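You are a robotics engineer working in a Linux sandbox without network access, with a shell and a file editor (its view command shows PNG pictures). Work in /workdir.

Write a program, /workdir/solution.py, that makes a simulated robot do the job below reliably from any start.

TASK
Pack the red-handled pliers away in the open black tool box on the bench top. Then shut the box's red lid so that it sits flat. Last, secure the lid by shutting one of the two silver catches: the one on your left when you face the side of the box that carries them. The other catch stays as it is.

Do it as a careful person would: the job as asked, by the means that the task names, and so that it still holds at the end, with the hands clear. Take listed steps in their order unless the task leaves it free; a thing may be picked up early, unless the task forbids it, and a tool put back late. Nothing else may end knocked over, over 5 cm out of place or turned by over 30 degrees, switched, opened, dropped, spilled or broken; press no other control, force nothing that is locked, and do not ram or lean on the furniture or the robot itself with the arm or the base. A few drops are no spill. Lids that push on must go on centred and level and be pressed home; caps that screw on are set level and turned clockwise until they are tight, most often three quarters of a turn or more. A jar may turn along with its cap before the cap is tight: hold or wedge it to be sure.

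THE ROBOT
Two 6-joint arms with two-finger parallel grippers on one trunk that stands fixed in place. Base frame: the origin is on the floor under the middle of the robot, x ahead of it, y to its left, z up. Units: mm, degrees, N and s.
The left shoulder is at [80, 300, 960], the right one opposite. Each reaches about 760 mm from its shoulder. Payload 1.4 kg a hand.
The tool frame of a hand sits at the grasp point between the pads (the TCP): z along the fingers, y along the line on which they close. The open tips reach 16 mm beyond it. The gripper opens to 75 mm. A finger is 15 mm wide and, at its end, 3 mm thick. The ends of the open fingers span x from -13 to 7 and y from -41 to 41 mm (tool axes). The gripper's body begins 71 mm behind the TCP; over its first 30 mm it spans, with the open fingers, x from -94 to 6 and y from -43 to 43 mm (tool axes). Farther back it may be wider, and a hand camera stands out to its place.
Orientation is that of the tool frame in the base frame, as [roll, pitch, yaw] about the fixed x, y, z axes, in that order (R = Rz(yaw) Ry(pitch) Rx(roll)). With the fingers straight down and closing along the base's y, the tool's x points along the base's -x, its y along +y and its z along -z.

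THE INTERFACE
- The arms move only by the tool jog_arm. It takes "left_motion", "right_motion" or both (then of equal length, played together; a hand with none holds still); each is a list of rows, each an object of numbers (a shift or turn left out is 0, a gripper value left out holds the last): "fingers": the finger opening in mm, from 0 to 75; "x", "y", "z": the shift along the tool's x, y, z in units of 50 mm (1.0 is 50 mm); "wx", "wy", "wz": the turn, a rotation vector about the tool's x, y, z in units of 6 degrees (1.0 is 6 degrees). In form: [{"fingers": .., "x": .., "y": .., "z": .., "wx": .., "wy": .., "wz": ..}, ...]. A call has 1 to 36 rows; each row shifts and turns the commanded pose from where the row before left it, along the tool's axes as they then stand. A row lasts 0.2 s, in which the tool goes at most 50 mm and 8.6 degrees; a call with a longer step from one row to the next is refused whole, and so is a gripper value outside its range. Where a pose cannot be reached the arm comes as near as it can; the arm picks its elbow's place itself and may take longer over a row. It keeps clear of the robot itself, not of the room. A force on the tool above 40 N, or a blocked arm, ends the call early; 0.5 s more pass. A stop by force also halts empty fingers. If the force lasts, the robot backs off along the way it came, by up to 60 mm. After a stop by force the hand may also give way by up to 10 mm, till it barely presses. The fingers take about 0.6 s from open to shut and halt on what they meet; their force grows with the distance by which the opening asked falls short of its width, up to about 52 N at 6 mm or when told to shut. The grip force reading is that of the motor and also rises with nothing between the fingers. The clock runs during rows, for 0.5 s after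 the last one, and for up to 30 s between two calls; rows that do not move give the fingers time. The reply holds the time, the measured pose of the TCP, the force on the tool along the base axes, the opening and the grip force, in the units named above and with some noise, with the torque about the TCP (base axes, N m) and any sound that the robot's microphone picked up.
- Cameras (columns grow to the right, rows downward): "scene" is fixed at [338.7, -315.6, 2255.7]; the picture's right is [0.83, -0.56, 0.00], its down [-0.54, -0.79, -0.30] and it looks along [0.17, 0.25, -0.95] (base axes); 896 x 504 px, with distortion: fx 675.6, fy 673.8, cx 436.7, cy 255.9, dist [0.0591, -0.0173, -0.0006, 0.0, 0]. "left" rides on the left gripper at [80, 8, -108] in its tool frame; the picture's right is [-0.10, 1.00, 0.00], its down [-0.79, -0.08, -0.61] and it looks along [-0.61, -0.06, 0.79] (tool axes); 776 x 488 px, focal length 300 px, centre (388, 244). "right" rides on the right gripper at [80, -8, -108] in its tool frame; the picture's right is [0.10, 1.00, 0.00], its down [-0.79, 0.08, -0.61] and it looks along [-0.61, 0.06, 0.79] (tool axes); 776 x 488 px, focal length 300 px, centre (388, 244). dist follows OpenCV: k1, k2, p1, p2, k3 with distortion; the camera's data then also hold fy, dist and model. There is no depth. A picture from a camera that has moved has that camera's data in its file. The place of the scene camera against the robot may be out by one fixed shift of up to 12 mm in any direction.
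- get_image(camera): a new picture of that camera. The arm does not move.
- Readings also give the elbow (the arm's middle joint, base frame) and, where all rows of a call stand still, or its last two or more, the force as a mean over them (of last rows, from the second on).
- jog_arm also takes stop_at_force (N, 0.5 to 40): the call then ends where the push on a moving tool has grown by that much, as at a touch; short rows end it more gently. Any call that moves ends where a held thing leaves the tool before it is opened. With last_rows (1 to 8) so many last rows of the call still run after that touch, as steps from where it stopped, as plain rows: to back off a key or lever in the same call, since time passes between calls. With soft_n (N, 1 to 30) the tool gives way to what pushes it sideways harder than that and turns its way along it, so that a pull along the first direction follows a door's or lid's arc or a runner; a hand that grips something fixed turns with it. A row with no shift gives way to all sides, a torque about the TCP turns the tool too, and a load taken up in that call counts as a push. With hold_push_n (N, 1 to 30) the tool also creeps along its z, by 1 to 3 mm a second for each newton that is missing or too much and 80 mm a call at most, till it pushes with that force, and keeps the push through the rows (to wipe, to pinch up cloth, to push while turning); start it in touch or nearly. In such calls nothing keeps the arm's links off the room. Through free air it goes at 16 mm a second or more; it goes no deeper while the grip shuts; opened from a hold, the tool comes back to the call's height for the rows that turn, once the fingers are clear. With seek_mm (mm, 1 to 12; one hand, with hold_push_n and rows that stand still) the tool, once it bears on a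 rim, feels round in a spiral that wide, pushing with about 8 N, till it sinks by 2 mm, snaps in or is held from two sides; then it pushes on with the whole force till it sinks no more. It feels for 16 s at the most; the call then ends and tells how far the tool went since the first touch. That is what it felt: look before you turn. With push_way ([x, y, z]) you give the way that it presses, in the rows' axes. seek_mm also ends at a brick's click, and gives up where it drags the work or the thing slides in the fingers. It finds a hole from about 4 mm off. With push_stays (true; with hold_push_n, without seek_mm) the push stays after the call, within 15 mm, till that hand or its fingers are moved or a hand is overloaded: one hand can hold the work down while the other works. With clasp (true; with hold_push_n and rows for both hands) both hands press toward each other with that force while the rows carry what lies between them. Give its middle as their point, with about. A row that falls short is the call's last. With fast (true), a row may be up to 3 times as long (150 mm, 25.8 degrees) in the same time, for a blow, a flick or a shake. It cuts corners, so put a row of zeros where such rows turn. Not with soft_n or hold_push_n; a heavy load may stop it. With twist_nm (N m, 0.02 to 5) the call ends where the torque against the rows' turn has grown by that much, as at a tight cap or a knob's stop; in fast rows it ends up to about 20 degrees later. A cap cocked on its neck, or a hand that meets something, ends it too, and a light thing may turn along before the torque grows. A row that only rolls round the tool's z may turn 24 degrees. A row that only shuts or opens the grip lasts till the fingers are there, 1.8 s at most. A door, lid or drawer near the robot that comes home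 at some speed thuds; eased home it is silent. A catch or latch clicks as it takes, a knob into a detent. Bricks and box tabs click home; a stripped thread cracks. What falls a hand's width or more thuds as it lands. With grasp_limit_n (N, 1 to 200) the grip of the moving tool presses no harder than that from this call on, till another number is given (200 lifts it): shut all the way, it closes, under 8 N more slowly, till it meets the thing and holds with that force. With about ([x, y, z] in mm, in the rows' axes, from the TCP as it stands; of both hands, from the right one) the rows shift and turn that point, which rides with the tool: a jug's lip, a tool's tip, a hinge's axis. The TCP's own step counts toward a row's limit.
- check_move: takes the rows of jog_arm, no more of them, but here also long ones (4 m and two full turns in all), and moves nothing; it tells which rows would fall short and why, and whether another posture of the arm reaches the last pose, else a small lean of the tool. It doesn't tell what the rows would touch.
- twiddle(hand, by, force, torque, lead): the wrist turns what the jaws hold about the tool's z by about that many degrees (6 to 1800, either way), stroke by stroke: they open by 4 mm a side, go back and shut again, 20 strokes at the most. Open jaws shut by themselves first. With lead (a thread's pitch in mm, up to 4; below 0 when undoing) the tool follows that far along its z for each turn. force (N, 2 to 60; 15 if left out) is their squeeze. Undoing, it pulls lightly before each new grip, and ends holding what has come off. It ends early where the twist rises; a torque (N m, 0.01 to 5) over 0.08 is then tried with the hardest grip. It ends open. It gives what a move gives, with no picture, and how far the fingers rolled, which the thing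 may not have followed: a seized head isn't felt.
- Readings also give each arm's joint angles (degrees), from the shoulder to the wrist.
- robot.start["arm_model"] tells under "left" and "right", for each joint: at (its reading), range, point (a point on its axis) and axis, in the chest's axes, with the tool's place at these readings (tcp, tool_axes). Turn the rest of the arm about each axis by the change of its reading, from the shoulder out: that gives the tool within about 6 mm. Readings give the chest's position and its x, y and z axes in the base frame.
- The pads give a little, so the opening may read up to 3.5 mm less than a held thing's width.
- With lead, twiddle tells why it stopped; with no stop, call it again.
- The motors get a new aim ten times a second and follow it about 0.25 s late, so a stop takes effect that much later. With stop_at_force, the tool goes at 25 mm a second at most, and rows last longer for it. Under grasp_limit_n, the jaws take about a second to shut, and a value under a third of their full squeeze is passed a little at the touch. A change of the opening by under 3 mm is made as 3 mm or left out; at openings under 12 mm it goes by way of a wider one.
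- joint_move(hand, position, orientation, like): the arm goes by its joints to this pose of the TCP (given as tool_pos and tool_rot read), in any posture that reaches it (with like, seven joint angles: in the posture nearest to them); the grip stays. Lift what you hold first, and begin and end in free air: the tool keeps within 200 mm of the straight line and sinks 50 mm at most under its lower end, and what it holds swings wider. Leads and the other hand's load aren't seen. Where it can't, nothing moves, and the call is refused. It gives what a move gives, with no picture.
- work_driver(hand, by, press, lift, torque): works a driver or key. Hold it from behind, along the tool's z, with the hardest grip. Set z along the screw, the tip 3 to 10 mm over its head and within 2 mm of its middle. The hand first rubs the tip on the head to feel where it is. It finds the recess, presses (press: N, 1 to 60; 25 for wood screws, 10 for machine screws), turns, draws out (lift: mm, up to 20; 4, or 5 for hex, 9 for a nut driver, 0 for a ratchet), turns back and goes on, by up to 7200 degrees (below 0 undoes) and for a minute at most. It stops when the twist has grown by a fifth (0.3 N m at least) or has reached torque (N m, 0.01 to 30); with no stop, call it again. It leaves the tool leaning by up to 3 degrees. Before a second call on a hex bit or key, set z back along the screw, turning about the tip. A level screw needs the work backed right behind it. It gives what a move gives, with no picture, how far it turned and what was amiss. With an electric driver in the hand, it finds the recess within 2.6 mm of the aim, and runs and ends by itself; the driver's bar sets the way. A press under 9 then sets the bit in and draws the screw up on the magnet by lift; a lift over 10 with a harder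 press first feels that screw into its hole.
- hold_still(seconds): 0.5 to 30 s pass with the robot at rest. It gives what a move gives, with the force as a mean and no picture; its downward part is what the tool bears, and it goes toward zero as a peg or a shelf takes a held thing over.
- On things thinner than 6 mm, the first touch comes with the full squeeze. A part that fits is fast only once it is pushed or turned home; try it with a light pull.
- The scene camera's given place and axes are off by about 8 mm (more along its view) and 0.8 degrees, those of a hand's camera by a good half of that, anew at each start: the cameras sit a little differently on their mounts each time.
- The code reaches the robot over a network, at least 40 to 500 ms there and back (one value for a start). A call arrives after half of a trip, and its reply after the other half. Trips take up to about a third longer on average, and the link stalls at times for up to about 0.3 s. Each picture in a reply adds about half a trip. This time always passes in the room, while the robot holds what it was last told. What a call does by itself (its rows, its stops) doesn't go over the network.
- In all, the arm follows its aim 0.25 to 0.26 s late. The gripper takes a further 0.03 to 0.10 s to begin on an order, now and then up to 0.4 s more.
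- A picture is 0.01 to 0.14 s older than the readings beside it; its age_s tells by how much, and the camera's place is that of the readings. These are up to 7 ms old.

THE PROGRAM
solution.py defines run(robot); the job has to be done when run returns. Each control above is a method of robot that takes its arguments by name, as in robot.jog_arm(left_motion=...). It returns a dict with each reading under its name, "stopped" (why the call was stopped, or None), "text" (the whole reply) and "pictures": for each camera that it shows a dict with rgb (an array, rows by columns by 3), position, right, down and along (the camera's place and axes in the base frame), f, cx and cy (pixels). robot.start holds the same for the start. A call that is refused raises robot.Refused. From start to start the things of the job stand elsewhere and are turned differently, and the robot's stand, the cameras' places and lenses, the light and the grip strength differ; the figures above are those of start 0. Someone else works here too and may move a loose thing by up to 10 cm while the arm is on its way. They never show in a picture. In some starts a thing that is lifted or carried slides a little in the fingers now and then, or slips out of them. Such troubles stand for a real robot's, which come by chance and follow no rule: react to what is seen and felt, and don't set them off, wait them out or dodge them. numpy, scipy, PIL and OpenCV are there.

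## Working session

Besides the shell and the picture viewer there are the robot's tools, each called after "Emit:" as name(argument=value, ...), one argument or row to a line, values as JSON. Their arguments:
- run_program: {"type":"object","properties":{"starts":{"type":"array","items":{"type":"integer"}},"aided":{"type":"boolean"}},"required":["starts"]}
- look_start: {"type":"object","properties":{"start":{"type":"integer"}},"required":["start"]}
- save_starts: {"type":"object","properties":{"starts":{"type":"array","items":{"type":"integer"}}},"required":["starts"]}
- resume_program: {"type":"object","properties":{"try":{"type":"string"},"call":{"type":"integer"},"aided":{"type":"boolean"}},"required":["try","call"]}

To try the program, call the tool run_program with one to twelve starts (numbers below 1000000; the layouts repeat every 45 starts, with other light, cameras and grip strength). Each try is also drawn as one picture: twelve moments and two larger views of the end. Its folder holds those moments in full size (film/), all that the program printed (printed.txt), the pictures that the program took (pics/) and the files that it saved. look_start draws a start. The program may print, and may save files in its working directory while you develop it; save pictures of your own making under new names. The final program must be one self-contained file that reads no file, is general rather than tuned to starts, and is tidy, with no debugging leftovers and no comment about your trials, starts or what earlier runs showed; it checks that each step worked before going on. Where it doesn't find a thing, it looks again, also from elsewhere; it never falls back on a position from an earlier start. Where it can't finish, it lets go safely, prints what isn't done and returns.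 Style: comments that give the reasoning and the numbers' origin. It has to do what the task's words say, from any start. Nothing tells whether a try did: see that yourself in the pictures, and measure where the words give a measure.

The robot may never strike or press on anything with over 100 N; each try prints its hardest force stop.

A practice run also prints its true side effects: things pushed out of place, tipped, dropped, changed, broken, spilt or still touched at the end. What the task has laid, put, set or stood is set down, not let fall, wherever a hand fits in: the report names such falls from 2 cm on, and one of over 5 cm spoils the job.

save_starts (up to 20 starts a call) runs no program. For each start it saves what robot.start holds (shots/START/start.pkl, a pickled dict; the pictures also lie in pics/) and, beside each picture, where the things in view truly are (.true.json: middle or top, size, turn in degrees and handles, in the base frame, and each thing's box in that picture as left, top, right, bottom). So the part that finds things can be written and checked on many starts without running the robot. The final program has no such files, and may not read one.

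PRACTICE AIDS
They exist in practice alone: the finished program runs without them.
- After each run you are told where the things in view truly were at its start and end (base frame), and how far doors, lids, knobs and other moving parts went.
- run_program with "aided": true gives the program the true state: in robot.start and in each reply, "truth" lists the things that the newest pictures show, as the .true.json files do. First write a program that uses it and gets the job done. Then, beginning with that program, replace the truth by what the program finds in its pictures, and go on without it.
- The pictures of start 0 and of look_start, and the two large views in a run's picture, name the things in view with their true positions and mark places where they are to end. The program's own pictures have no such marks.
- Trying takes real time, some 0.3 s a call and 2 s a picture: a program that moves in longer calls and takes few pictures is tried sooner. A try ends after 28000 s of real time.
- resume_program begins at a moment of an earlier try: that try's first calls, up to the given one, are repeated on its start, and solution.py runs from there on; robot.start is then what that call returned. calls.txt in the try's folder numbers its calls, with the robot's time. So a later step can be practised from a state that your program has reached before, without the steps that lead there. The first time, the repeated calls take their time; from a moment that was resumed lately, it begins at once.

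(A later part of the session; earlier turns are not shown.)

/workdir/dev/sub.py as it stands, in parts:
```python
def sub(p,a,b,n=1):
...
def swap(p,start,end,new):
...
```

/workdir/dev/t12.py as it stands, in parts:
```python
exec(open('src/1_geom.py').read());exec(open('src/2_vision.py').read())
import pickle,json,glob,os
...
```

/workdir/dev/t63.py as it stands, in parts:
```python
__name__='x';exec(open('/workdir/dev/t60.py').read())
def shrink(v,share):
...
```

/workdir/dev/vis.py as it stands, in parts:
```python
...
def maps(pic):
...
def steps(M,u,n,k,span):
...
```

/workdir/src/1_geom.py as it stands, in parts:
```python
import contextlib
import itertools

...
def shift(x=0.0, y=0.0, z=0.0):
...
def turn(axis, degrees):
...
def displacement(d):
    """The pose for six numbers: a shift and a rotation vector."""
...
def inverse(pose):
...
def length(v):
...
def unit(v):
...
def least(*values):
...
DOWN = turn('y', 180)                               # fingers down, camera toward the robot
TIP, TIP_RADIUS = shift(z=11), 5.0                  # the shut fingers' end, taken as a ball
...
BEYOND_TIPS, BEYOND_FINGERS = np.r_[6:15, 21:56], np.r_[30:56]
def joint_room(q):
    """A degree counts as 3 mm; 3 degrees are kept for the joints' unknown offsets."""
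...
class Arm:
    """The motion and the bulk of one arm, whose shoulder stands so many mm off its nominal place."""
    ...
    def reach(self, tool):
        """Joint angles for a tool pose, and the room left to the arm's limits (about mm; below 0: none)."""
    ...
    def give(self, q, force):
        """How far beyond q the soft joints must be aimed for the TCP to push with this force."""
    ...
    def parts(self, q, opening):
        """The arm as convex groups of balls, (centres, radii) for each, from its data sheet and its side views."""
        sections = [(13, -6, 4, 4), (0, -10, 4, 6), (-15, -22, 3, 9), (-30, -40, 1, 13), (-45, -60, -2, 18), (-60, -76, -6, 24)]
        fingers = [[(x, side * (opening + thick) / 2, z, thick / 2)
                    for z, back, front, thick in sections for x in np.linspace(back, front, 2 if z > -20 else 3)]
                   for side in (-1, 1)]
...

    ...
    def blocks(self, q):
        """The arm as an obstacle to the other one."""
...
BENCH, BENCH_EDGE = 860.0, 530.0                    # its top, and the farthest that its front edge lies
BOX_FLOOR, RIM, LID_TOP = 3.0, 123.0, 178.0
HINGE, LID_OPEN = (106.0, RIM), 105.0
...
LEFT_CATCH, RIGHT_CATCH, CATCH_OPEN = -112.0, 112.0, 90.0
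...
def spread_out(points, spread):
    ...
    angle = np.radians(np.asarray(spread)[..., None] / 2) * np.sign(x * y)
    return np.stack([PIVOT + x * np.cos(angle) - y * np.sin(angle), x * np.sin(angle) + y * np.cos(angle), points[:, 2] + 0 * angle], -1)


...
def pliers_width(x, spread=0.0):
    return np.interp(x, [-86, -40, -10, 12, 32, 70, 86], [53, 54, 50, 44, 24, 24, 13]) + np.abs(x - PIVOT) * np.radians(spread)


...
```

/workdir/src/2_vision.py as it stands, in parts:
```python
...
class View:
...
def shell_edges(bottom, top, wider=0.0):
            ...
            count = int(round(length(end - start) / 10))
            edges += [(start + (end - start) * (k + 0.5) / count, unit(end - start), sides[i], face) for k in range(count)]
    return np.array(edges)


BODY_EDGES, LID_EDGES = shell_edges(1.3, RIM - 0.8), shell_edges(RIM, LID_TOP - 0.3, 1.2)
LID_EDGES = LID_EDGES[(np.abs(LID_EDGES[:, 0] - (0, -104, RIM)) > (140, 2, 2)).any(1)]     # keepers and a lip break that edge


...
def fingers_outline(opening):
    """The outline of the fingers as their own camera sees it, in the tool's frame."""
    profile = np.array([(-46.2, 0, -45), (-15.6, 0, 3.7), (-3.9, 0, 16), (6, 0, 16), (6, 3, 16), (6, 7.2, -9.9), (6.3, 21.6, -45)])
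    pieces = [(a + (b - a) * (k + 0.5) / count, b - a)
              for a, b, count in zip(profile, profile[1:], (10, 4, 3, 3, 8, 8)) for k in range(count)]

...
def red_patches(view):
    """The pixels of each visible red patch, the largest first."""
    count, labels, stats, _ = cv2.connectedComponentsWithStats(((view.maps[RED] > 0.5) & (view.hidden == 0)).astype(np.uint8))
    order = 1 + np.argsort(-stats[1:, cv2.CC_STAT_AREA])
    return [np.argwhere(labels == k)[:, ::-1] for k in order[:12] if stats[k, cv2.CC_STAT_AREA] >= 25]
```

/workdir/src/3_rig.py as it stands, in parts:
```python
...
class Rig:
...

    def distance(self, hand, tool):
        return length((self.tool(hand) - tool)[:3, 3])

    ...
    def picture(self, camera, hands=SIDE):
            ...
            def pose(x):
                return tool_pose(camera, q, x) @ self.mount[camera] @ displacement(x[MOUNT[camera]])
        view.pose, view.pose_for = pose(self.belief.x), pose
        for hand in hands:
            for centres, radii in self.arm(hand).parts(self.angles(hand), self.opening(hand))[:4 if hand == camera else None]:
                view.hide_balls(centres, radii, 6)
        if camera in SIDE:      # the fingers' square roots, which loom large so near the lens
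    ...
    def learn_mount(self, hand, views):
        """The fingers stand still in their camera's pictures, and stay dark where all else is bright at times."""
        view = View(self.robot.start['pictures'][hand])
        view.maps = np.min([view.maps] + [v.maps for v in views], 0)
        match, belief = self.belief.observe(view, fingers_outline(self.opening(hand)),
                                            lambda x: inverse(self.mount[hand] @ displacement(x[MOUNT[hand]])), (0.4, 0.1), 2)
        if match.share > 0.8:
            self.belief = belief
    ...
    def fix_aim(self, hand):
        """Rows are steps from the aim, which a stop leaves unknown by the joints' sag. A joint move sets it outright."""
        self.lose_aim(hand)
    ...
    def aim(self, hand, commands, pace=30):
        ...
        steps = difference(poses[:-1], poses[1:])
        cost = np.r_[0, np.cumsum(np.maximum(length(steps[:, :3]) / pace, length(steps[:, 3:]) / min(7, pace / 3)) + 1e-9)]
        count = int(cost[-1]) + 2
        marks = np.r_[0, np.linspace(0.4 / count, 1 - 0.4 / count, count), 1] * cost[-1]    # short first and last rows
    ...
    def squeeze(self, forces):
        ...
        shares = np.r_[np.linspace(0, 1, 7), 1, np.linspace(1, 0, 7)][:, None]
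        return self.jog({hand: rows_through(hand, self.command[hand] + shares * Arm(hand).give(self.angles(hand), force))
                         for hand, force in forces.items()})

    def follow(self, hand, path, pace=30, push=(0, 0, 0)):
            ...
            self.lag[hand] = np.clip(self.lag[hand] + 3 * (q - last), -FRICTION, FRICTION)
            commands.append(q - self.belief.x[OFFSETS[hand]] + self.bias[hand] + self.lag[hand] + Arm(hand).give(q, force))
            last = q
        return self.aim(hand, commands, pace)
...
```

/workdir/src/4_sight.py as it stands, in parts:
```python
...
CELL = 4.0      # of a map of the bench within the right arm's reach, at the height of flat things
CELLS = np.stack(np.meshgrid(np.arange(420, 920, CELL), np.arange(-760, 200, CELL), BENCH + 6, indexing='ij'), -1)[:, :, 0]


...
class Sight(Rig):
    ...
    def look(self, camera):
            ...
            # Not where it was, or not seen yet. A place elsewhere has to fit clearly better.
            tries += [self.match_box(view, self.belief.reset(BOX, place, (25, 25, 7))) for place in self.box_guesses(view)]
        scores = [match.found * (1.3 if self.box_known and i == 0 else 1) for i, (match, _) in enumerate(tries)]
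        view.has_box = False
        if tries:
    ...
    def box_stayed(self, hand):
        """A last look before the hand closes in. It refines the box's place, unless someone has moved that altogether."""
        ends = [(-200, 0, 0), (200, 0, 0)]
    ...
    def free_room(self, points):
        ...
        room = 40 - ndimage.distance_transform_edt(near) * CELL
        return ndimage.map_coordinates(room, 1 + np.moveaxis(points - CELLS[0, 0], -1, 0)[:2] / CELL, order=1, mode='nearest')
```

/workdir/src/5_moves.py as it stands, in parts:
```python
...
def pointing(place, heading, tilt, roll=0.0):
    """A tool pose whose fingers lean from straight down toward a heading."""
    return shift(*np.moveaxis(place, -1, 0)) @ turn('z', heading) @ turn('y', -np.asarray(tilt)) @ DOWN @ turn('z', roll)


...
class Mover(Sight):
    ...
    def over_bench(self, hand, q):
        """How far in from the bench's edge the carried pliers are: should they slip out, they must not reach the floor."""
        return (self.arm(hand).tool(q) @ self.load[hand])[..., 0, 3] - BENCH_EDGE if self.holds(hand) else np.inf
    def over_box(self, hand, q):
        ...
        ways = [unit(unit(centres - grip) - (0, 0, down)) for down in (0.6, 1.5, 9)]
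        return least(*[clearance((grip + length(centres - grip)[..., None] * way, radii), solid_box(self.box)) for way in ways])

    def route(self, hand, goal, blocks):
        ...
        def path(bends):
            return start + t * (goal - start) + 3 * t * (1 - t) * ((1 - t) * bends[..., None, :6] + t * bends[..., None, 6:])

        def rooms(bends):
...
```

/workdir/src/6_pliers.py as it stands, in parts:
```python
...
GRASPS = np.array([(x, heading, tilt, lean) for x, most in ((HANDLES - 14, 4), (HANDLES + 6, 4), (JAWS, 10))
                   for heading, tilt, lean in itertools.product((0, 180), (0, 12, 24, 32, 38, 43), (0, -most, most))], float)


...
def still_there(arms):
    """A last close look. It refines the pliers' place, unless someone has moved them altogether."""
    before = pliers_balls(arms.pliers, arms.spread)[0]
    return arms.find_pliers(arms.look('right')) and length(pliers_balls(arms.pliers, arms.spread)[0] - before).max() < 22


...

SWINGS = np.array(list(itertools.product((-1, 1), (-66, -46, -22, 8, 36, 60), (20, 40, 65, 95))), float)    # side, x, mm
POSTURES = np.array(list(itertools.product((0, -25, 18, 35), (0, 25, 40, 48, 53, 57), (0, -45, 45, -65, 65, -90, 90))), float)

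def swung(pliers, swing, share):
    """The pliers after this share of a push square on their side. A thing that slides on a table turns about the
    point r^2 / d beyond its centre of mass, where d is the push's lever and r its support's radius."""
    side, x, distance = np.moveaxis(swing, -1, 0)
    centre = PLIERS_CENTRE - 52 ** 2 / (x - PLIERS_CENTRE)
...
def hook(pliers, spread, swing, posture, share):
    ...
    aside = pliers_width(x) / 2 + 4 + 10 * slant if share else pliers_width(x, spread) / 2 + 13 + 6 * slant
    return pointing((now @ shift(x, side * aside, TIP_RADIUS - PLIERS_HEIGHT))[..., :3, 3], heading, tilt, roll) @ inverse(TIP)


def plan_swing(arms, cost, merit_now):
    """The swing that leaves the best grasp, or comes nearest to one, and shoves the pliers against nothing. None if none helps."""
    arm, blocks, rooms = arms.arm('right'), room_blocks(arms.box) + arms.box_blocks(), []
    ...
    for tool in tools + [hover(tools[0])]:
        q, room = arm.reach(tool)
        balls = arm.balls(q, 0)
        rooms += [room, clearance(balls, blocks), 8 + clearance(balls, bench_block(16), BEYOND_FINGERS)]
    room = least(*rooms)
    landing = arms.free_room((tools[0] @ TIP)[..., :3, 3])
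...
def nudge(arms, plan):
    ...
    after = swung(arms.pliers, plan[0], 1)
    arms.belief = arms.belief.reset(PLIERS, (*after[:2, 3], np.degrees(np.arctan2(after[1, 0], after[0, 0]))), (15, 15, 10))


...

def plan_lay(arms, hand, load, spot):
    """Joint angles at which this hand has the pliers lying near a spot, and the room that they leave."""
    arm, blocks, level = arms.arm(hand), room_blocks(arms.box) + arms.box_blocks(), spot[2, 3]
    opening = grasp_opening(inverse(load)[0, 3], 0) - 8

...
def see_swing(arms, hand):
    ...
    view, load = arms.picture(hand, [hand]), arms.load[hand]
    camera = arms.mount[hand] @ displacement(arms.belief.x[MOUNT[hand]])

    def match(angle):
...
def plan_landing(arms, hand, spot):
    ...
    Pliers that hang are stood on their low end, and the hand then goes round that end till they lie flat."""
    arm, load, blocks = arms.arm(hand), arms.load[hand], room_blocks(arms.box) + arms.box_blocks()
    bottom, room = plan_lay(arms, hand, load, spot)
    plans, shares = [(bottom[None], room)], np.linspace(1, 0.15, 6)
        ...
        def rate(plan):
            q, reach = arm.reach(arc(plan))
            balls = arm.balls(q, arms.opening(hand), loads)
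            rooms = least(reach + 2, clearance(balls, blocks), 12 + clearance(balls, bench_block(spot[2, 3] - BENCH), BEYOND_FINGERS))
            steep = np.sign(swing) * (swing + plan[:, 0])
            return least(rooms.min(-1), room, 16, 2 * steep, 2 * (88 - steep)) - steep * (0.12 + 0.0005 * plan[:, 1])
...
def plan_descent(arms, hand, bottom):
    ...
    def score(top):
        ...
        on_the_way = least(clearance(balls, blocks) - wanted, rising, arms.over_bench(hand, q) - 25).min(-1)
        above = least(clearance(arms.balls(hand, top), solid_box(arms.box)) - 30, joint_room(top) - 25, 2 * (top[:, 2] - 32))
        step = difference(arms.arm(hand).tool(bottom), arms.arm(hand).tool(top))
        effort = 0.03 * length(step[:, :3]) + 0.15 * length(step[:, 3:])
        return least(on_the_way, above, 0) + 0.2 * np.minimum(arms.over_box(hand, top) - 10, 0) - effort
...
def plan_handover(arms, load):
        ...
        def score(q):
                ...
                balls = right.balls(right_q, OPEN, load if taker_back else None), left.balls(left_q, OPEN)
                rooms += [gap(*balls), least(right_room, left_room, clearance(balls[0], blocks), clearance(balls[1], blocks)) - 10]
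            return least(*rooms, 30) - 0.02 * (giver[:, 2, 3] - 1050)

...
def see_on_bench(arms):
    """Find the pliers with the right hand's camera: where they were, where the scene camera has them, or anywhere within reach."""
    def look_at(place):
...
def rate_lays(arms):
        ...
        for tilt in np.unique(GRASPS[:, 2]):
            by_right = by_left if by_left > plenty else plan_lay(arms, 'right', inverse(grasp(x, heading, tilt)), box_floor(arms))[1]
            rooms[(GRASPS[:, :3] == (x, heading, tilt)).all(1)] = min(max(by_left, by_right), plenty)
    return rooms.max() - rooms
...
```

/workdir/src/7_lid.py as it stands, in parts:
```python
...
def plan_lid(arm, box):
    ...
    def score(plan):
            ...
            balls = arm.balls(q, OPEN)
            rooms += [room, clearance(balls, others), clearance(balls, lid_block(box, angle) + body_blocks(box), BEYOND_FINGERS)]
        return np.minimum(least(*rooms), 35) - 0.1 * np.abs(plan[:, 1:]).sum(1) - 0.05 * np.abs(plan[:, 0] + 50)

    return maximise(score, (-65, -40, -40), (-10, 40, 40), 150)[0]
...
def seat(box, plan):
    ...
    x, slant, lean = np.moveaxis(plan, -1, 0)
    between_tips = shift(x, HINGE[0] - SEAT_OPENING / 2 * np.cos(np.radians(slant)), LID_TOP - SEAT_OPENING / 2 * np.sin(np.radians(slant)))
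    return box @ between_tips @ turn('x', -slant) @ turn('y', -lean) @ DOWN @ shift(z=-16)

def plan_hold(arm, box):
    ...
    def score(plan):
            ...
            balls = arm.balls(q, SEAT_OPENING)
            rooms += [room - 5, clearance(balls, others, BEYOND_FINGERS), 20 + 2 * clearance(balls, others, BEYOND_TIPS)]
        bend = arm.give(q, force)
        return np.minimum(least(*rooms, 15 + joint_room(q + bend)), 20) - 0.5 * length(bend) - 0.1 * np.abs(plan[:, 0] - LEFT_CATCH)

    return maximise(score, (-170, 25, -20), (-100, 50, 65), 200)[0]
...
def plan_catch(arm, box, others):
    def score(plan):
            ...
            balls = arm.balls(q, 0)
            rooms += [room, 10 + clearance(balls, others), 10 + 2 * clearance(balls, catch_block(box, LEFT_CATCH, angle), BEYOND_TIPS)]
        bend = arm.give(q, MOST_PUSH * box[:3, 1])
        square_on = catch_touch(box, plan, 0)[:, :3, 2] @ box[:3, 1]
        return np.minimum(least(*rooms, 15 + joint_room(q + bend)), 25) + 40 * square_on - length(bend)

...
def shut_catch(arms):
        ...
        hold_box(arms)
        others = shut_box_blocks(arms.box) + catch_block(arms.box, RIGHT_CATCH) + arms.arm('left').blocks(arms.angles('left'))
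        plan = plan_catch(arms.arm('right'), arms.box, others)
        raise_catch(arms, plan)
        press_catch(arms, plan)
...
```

```bash
cd /workdir && cat >> dev/sim.py <<'EOF'
import hashlib
print('log hash',hashlib.md5(open('dbg.txt','rb').read()).hexdigest())
EOF
./build.sh dev && timeout 500 python3 dev/sim.py 0 3 19 2>&1 | tail -4
python3 - <<'EOF'
import sys;sys.path.insert(0,'/workdir/dev')
from sub import *
p='src/1_geom.py'
sub(p,"import contextlib\n",'''"""Pack the red-handled pliers in the tool box, shut its lid and shut its left catch.

1. The scene camera finds the box roughly. Each hand's camera then views it from several sides,
   which tells how far that soft arm truly is from where its motors read it.
2. The right hand picks up the pliers, after swinging them round if it cannot close across them as they lie.
   It lays them on the box's floor, or passes them to the left hand where only that one reaches.
3. The left hand takes the lid by its near end and leads it down.
4. The left hand braces the box from behind while the right fingertips raise the catch and press it home.

Each step checks its result by sight, by the grip's width or by the catch's click, and is taken up again if it failed.
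"""
import contextlib
''')
sub(p,'''        sections = [(13, -6, 4, 4), (0, -10, 4, 6), (-15, -22, 3, 9), (-30, -40, 1, 13), (-45, -60, -2, 18), (-60, -76, -6, 24)]
''','''        sections = [(13, -6, 4, 4), (0, -10, 4, 6), (-15, -22, 3, 9),
                    (-30, -40, 1, 13), (-45, -60, -2, 18), (-60, -76, -6, 24)]
''')
sub(p,'''    return np.stack([PIVOT + x * np.cos(angle) - y * np.sin(angle), x * np.sin(angle) + y * np.cos(angle), points[:, 2] + 0 * angle], -1)
''','''    cos, sin = np.cos(angle), np.sin(angle)
    return np.stack(np.broadcast_arrays(PIVOT + x * cos - y * sin, x * sin + y * cos, points[:, 2]), -1)
''')
sub(p,'''    return np.interp(x, [-86, -40, -10, 12, 32, 70, 86], [53, 54, 50, 44, 24, 24, 13]) + np.abs(x - PIVOT) * np.radians(spread)
''','''    shut = np.interp(x, [-86, -40, -10, 12, 32, 70, 86], [53, 54, 50, 44, 24, 24, 13])
    return shut + np.abs(x - PIVOT) * np.radians(spread)
''')
p='src/2_vision.py'
sub(p,'''            edges += [(start + (end - start) * (k + 0.5) / count, unit(end - start), sides[i], face) for k in range(count)]
''','''            edges += [(start + (end - start) * (k + 0.5) / count, unit(end - start), sides[i], face)
                      for k in range(count)]
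''')
sub(p,'''LID_EDGES = LID_EDGES[(np.abs(LID_EDGES[:, 0] - (0, -104, RIM)) > (140, 2, 2)).any(1)]     # keepers and a lip break that edge
''','''# The keepers and a lip break the lid's free edge, so that stretch is left out.
LID_EDGES = LID_EDGES[(np.abs(LID_EDGES[:, 0] - (0, -104, RIM)) > (140, 2, 2)).any(1)]
''')
sub(p,'''    profile = np.array([(-46.2, 0, -45), (-15.6, 0, 3.7), (-3.9, 0, 16), (6, 0, 16), (6, 3, 16), (6, 7.2, -9.9), (6.3, 21.6, -45)])
''','''    profile = np.array([(-46.2, 0, -45), (-15.6, 0, 3.7), (-3.9, 0, 16), (6, 0, 16),
                        (6, 3, 16), (6, 7.2, -9.9), (6.3, 21.6, -45)])
''')
sub(p,'''    count, labels, stats, _ = cv2.connectedComponentsWithStats(((view.maps[RED] > 0.5) & (view.hidden == 0)).astype(np.uint8))
''','''    red = (view.maps[RED] > 0.5) & (view.hidden == 0)
    _, labels, stats, _ = cv2.connectedComponentsWithStats(red.astype(np.uint8))
''')
p='src/3_rig.py'
sub(p,'''            for centres, radii in self.arm(hand).parts(self.angles(hand), self.opening(hand))[:4 if hand == camera else None]:
''','''            parts = self.arm(hand).parts(self.angles(hand), self.opening(hand))
            for centres, radii in parts[:4] if hand == camera else parts:
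''')
sub(p,'''        view = View(self.robot.start['pictures'][hand])
        view.maps = np.min([view.maps] + [v.maps for v in views], 0)
        match, belief = self.belief.observe(view, fingers_outline(self.opening(hand)),
                                            lambda x: inverse(self.mount[hand] @ displacement(x[MOUNT[hand]])), (0.4, 0.1), 2)
''','''        view = View(self.robot.start['pictures'][hand])
        view.maps = np.min([view.maps] + [v.maps for v in views], 0)
        match, belief = self.belief.observe(view, fingers_outline(self.opening(hand)),
                                            lambda x: inverse(self.camera(hand, x)), (0.4, 0.1), 2)
''')
sub(p,'''    def distance(self, hand, tool):
''','''    def camera(self, hand, x):
        """The hand camera's pose in the tool's frame, for the filter's state x."""
        return self.mount[hand] @ displacement(x[MOUNT[hand]])

    def distance(self, hand, tool):
''')
sub(p,"return tool_pose(camera, q, x) @ self.mount[camera] @ displacement(x[MOUNT[camera]])","return tool_pose(camera, q, x) @ self.camera(camera, x)")
sub(p,'"""Rows are steps from the aim, which a stop leaves unknown by the joints\' sag. A joint move sets it outright."""','"""Rows are steps from the aim, which a stop leaves unknown by the joints\' sag. A joint move sets it anew."""')
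sub(p,'''        cost = np.r_[0, np.cumsum(np.maximum(length(steps[:, :3]) / pace, length(steps[:, 3:]) / min(7, pace / 3)) + 1e-9)]
''','''        cost = np.maximum(length(steps[:, :3]) / pace, length(steps[:, 3:]) / min(7, pace / 3))     # in rows
        cost = np.r_[0, np.cumsum(cost + 1e-9)]
''')
sub(p,'''        return self.jog({hand: rows_through(hand, self.command[hand] + shares * Arm(hand).give(self.angles(hand), force))
                         for hand, force in forces.items()})
''','''        bends = {hand: Arm(hand).give(self.angles(hand), force) for hand, force in forces.items()}
        return self.jog({hand: rows_through(hand, self.command[hand] + shares * bend) for hand, bend in bends.items()})
''')
sub(p,'''            commands.append(q - self.belief.x[OFFSETS[hand]] + self.bias[hand] + self.lag[hand] + Arm(hand).give(q, force))
''','''            lead = self.bias[hand] + self.lag[hand] + Arm(hand).give(q, force)
            commands.append(q - self.belief.x[OFFSETS[hand]] + lead)
''')
p='src/4_sight.py'
sub(p,"CELLS = np.stack(np.meshgrid(np.arange(420, 920, CELL), np.arange(-760, 200, CELL), BENCH + 6, indexing='ij'), -1)[:, :, 0]\n","CELLS = np.array([[(x, y, BENCH + 6) for y in np.arange(-760, 200, CELL)] for x in np.arange(420, 920, CELL)])\n")
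sub(p,'''            tries += [self.match_box(view, self.belief.reset(BOX, place, (25, 25, 7))) for place in self.box_guesses(view)]
''','''            tries += [self.match_box(view, self.belief.reset(BOX, place, (25, 25, 7)))
                      for place in self.box_guesses(view)]
''')
sub(p,'"""A last look before the hand closes in. It refines the box\'s place, unless someone has moved that altogether."""','"""A last look before the hand closes in. It refines the box\'s place; False if someone has moved the box."""')
sub(p,'''        return ndimage.map_coordinates(room, 1 + np.moveaxis(points - CELLS[0, 0], -1, 0)[:2] / CELL, order=1, mode='nearest')
''','''        cells = 1 + np.moveaxis(points - CELLS[0, 0], -1, 0)[:2] / CELL
        return ndimage.map_coordinates(room, cells, order=1, mode='nearest')
''')
p='src/5_moves.py'
sub(p,'''    return shift(*np.moveaxis(place, -1, 0)) @ turn('z', heading) @ turn('y', -np.asarray(tilt)) @ DOWN @ turn('z', roll)
''','''    attitude = turn('z', heading) @ turn('y', -np.asarray(tilt)) @ DOWN @ turn('z', roll)
    return shift(*np.moveaxis(place, -1, 0)) @ attitude
''')
sub(p,'"""How far in from the bench\'s edge the carried pliers are: should they slip out, they must not reach the floor."""','"""How far in from the bench\'s edge the carried pliers are, so that a slip would not take them to the floor."""')
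sub(p,'''        return least(*[clearance((grip + length(centres - grip)[..., None] * way, radii), solid_box(self.box)) for way in ways])
''','''        reach = length(centres - grip)[..., None]
        return least(*[clearance((grip + reach * way, radii), solid_box(self.box)) for way in ways])
''')
sub(p,'''            return start + t * (goal - start) + 3 * t * (1 - t) * ((1 - t) * bends[..., None, :6] + t * bends[..., None, 6:])
''','''            aside = (1 - t) * bends[..., None, :6] + t * bends[..., None, 6:]
            return start + t * (goal - start) + 3 * t * (1 - t) * aside
''')
p='src/6_pliers.py'
sub(p,'''                   for heading, tilt, lean in itertools.product((0, 180), (0, 12, 24, 32, 38, 43), (0, -most, most))], float)
''','''                   for heading in (0, 180) for tilt in (0, 12, 24, 32, 38, 43) for lean in (0, -most, most)], float)
''')
sub(p,'''    """A last close look. It refines the pliers' place, unless someone has moved them altogether."""
    before = pliers_balls(arms.pliers, arms.spread)[0]
    return arms.find_pliers(arms.look('right')) and length(pliers_balls(arms.pliers, arms.spread)[0] - before).max() < 22
''','''    """A last close look. It refines the pliers' place; False if someone has moved them."""
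    before = pliers_balls(arms.pliers, arms.spread)[0]
    found = arms.find_pliers(arms.look('right'))
    return found and length(pliers_balls(arms.pliers, arms.spread)[0] - before).max() < 22
''')
swap(p,"SWINGS = ","\n\n\ndef swung",'''# A swing is (the side pushed on, x, mm); a posture is (veer from the arm's bearing, tilt, roll).
SWINGS = np.array(list(itertools.product((-1, 1), (-66, -46, -22, 8, 36, 60), (20, 40, 65, 95))), float)
POSTURES = np.array([(veer, tilt, roll) for veer in (0, -25, 18, 35) for tilt in (0, 25, 40, 48, 53, 57)
                     for roll in (0, -45, 45, -65, 65, -90, 90)], float)''')
sub(p,'''    return pointing((now @ shift(x, side * aside, TIP_RADIUS - PLIERS_HEIGHT))[..., :3, 3], heading, tilt, roll) @ inverse(TIP)
''','''    tip = now @ shift(x, side * aside, TIP_RADIUS - PLIERS_HEIGHT)
    return pointing(tip[..., :3, 3], heading, tilt, roll) @ inverse(TIP)
''')
sub(p,'"""The swing that leaves the best grasp, or comes nearest to one, and shoves the pliers against nothing. None if none helps."""','"""The swing that leaves the best grasp and shoves the pliers against nothing. None if none helps."""')
sub(p,'''    arms.belief = arms.belief.reset(PLIERS, (*after[:2, 3], np.degrees(np.arctan2(after[1, 0], after[0, 0]))), (15, 15, 10))
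''','''    yaw = np.degrees(np.arctan2(after[1, 0], after[0, 0]))
    arms.belief = arms.belief.reset(PLIERS, (*after[:2, 3], yaw), (15, 15, 10))
''')
sub(p,'''def plan_lay(arms, hand, load, spot):
''','''def laying_room(arms, reach, balls, spot):
    """The room of an arm whose fingers alone may come down to the level of a spot."""
    return least(reach + 2, clearance(balls, room_blocks(arms.box) + arms.box_blocks()),
                 12 + clearance(balls, bench_block(spot[2, 3] - BENCH), BEYOND_FINGERS))


def plan_lay(arms, hand, load, spot):
''')
sub(p,"    arm, blocks, level = arms.arm(hand), room_blocks(arms.box) + arms.box_blocks(), spot[2, 3]\n","    arm, level = arms.arm(hand), spot[2, 3]\n")
sub(p,'''        q, room = arm.reach(tool)
        balls = arm.balls(q, opening, load)
        room = least(room + 2, clearance(balls, blocks), 12 + clearance(balls, bench_block(level - BENCH), BEYOND_FINGERS), 24)
''','''        q, reach = arm.reach(tool)
        room = np.minimum(laying_room(arms, reach, arm.balls(q, opening, load), spot), 24)
''')
sub(p,"    arm, load, blocks = arms.arm(hand), arms.load[hand], room_blocks(arms.box) + arms.box_blocks()\n","    arm, load = arms.arm(hand), arms.load[hand]\n")
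sub(p,'''            balls = arm.balls(q, arms.opening(hand), loads)
            rooms = least(reach + 2, clearance(balls, blocks), 12 + clearance(balls, bench_block(spot[2, 3] - BENCH), BEYOND_FINGERS))
''','''            rooms = laying_room(arms, reach, arm.balls(q, arms.opening(hand), loads), spot)
''')
sub(p,"    camera = arms.mount[hand] @ displacement(arms.belief.x[MOUNT[hand]])\n","    camera = arms.camera(hand, arms.belief.x)\n")
sub(p,'''        above = least(clearance(arms.balls(hand, top), solid_box(arms.box)) - 30, joint_room(top) - 25, 2 * (top[:, 2] - 32))
''','''        above = least(clearance(arms.balls(hand, top), solid_box(arms.box)) - 30,
                      joint_room(top) - 25, 2 * (top[:, 2] - 32))
''')
sub(p,'''                rooms += [gap(*balls), least(right_room, left_room, clearance(balls[0], blocks), clearance(balls[1], blocks)) - 10]
''','''                rooms += [gap(*balls), least(right_room, left_room, *[clearance(arm, blocks) for arm in balls]) - 10]
''')
sub(p,'"""Find the pliers with the right hand\'s camera: where they were, where the scene camera has them, or anywhere within reach."""','"""Find the pliers with the right camera: where they were, where the scene camera has them, or anywhere in reach."""')
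sub(p,'''            by_right = by_left if by_left > plenty else plan_lay(arms, 'right', inverse(grasp(x, heading, tilt)), box_floor(arms))[1]
''','''            load = inverse(grasp(x, heading, tilt))
            by_right = by_left if by_left > plenty else plan_lay(arms, 'right', load, box_floor(arms))[1]
''')
p='src/7_lid.py'
sub(p,'''            rooms += [room, clearance(balls, others), clearance(balls, lid_block(box, angle) + body_blocks(box), BEYOND_FINGERS)]
''','''            rooms += [room, clearance(balls, others),
                      clearance(balls, lid_block(box, angle) + body_blocks(box), BEYOND_FINGERS)]
''')
sub(p,'''    between_tips = shift(x, HINGE[0] - SEAT_OPENING / 2 * np.cos(np.radians(slant)), LID_TOP - SEAT_OPENING / 2 * np.sin(np.radians(slant)))
''','''    half, angle = SEAT_OPENING / 2, np.radians(slant)
    between_tips = shift(x, HINGE[0] - half * np.cos(angle), LID_TOP - half * np.sin(angle))
''')
sub(p,'''            rooms += [room - 5, clearance(balls, others, BEYOND_FINGERS), 20 + 2 * clearance(balls, others, BEYOND_TIPS)]
''','''            rooms += [room - 5, clearance(balls, others, BEYOND_FINGERS),
                      20 + 2 * clearance(balls, others, BEYOND_TIPS)]
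''')
sub(p,'''        return np.minimum(least(*rooms, 15 + joint_room(q + bend)), 20) - 0.5 * length(bend) - 0.1 * np.abs(plan[:, 0] - LEFT_CATCH)
''','''        return least(*rooms, 15 + joint_room(q + bend), 20) - 0.5 * length(bend) - 0.1 * np.abs(plan[:, 0] - LEFT_CATCH)
''')
sub(p,'''            rooms += [room, 10 + clearance(balls, others), 10 + 2 * clearance(balls, catch_block(box, LEFT_CATCH, angle), BEYOND_TIPS)]
''','''            rooms += [room, 10 + clearance(balls, others),
                      10 + 2 * clearance(balls, catch_block(box, LEFT_CATCH, angle), BEYOND_TIPS)]
''')
sub(p,"return np.minimum(least(*rooms, 15 + joint_room(q + bend)), 25) + 40","return least(*rooms, 15 + joint_room(q + bend), 25) + 40")
sub(p,'''        others = shut_box_blocks(arms.box) + catch_block(arms.box, RIGHT_CATCH) + arms.arm('left').blocks(arms.angles('left'))
        plan = plan_catch(arms.arm('right'), arms.box, others)
''','''        others = shut_box_blocks(arms.box) + catch_block(arms.box, RIGHT_CATCH)
        plan = plan_catch(arms.arm('right'), arms.box, others + arms.arm('left').blocks(arms.angles('left')))
''')
EOF
./build.sh dev && timeout 500 python3 dev/sim.py 0 3 19 2>&1 | tail -4;  awk 'length($0)>120 {print FILENAME":"FNR":"$0}' src/*.py
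```

```text
1933 solution.py
0 dry ok 19.3
3 dry ok 23.1
19 dry ok 23.3
log hash b00100209bab4ba59e75f78bd1733654
1978 solution.py
0 dry ok 18.2
3 dry ok 22.0
19 dry ok 22.5
log hash b00100209bab4ba59e75f78bd1733654
```

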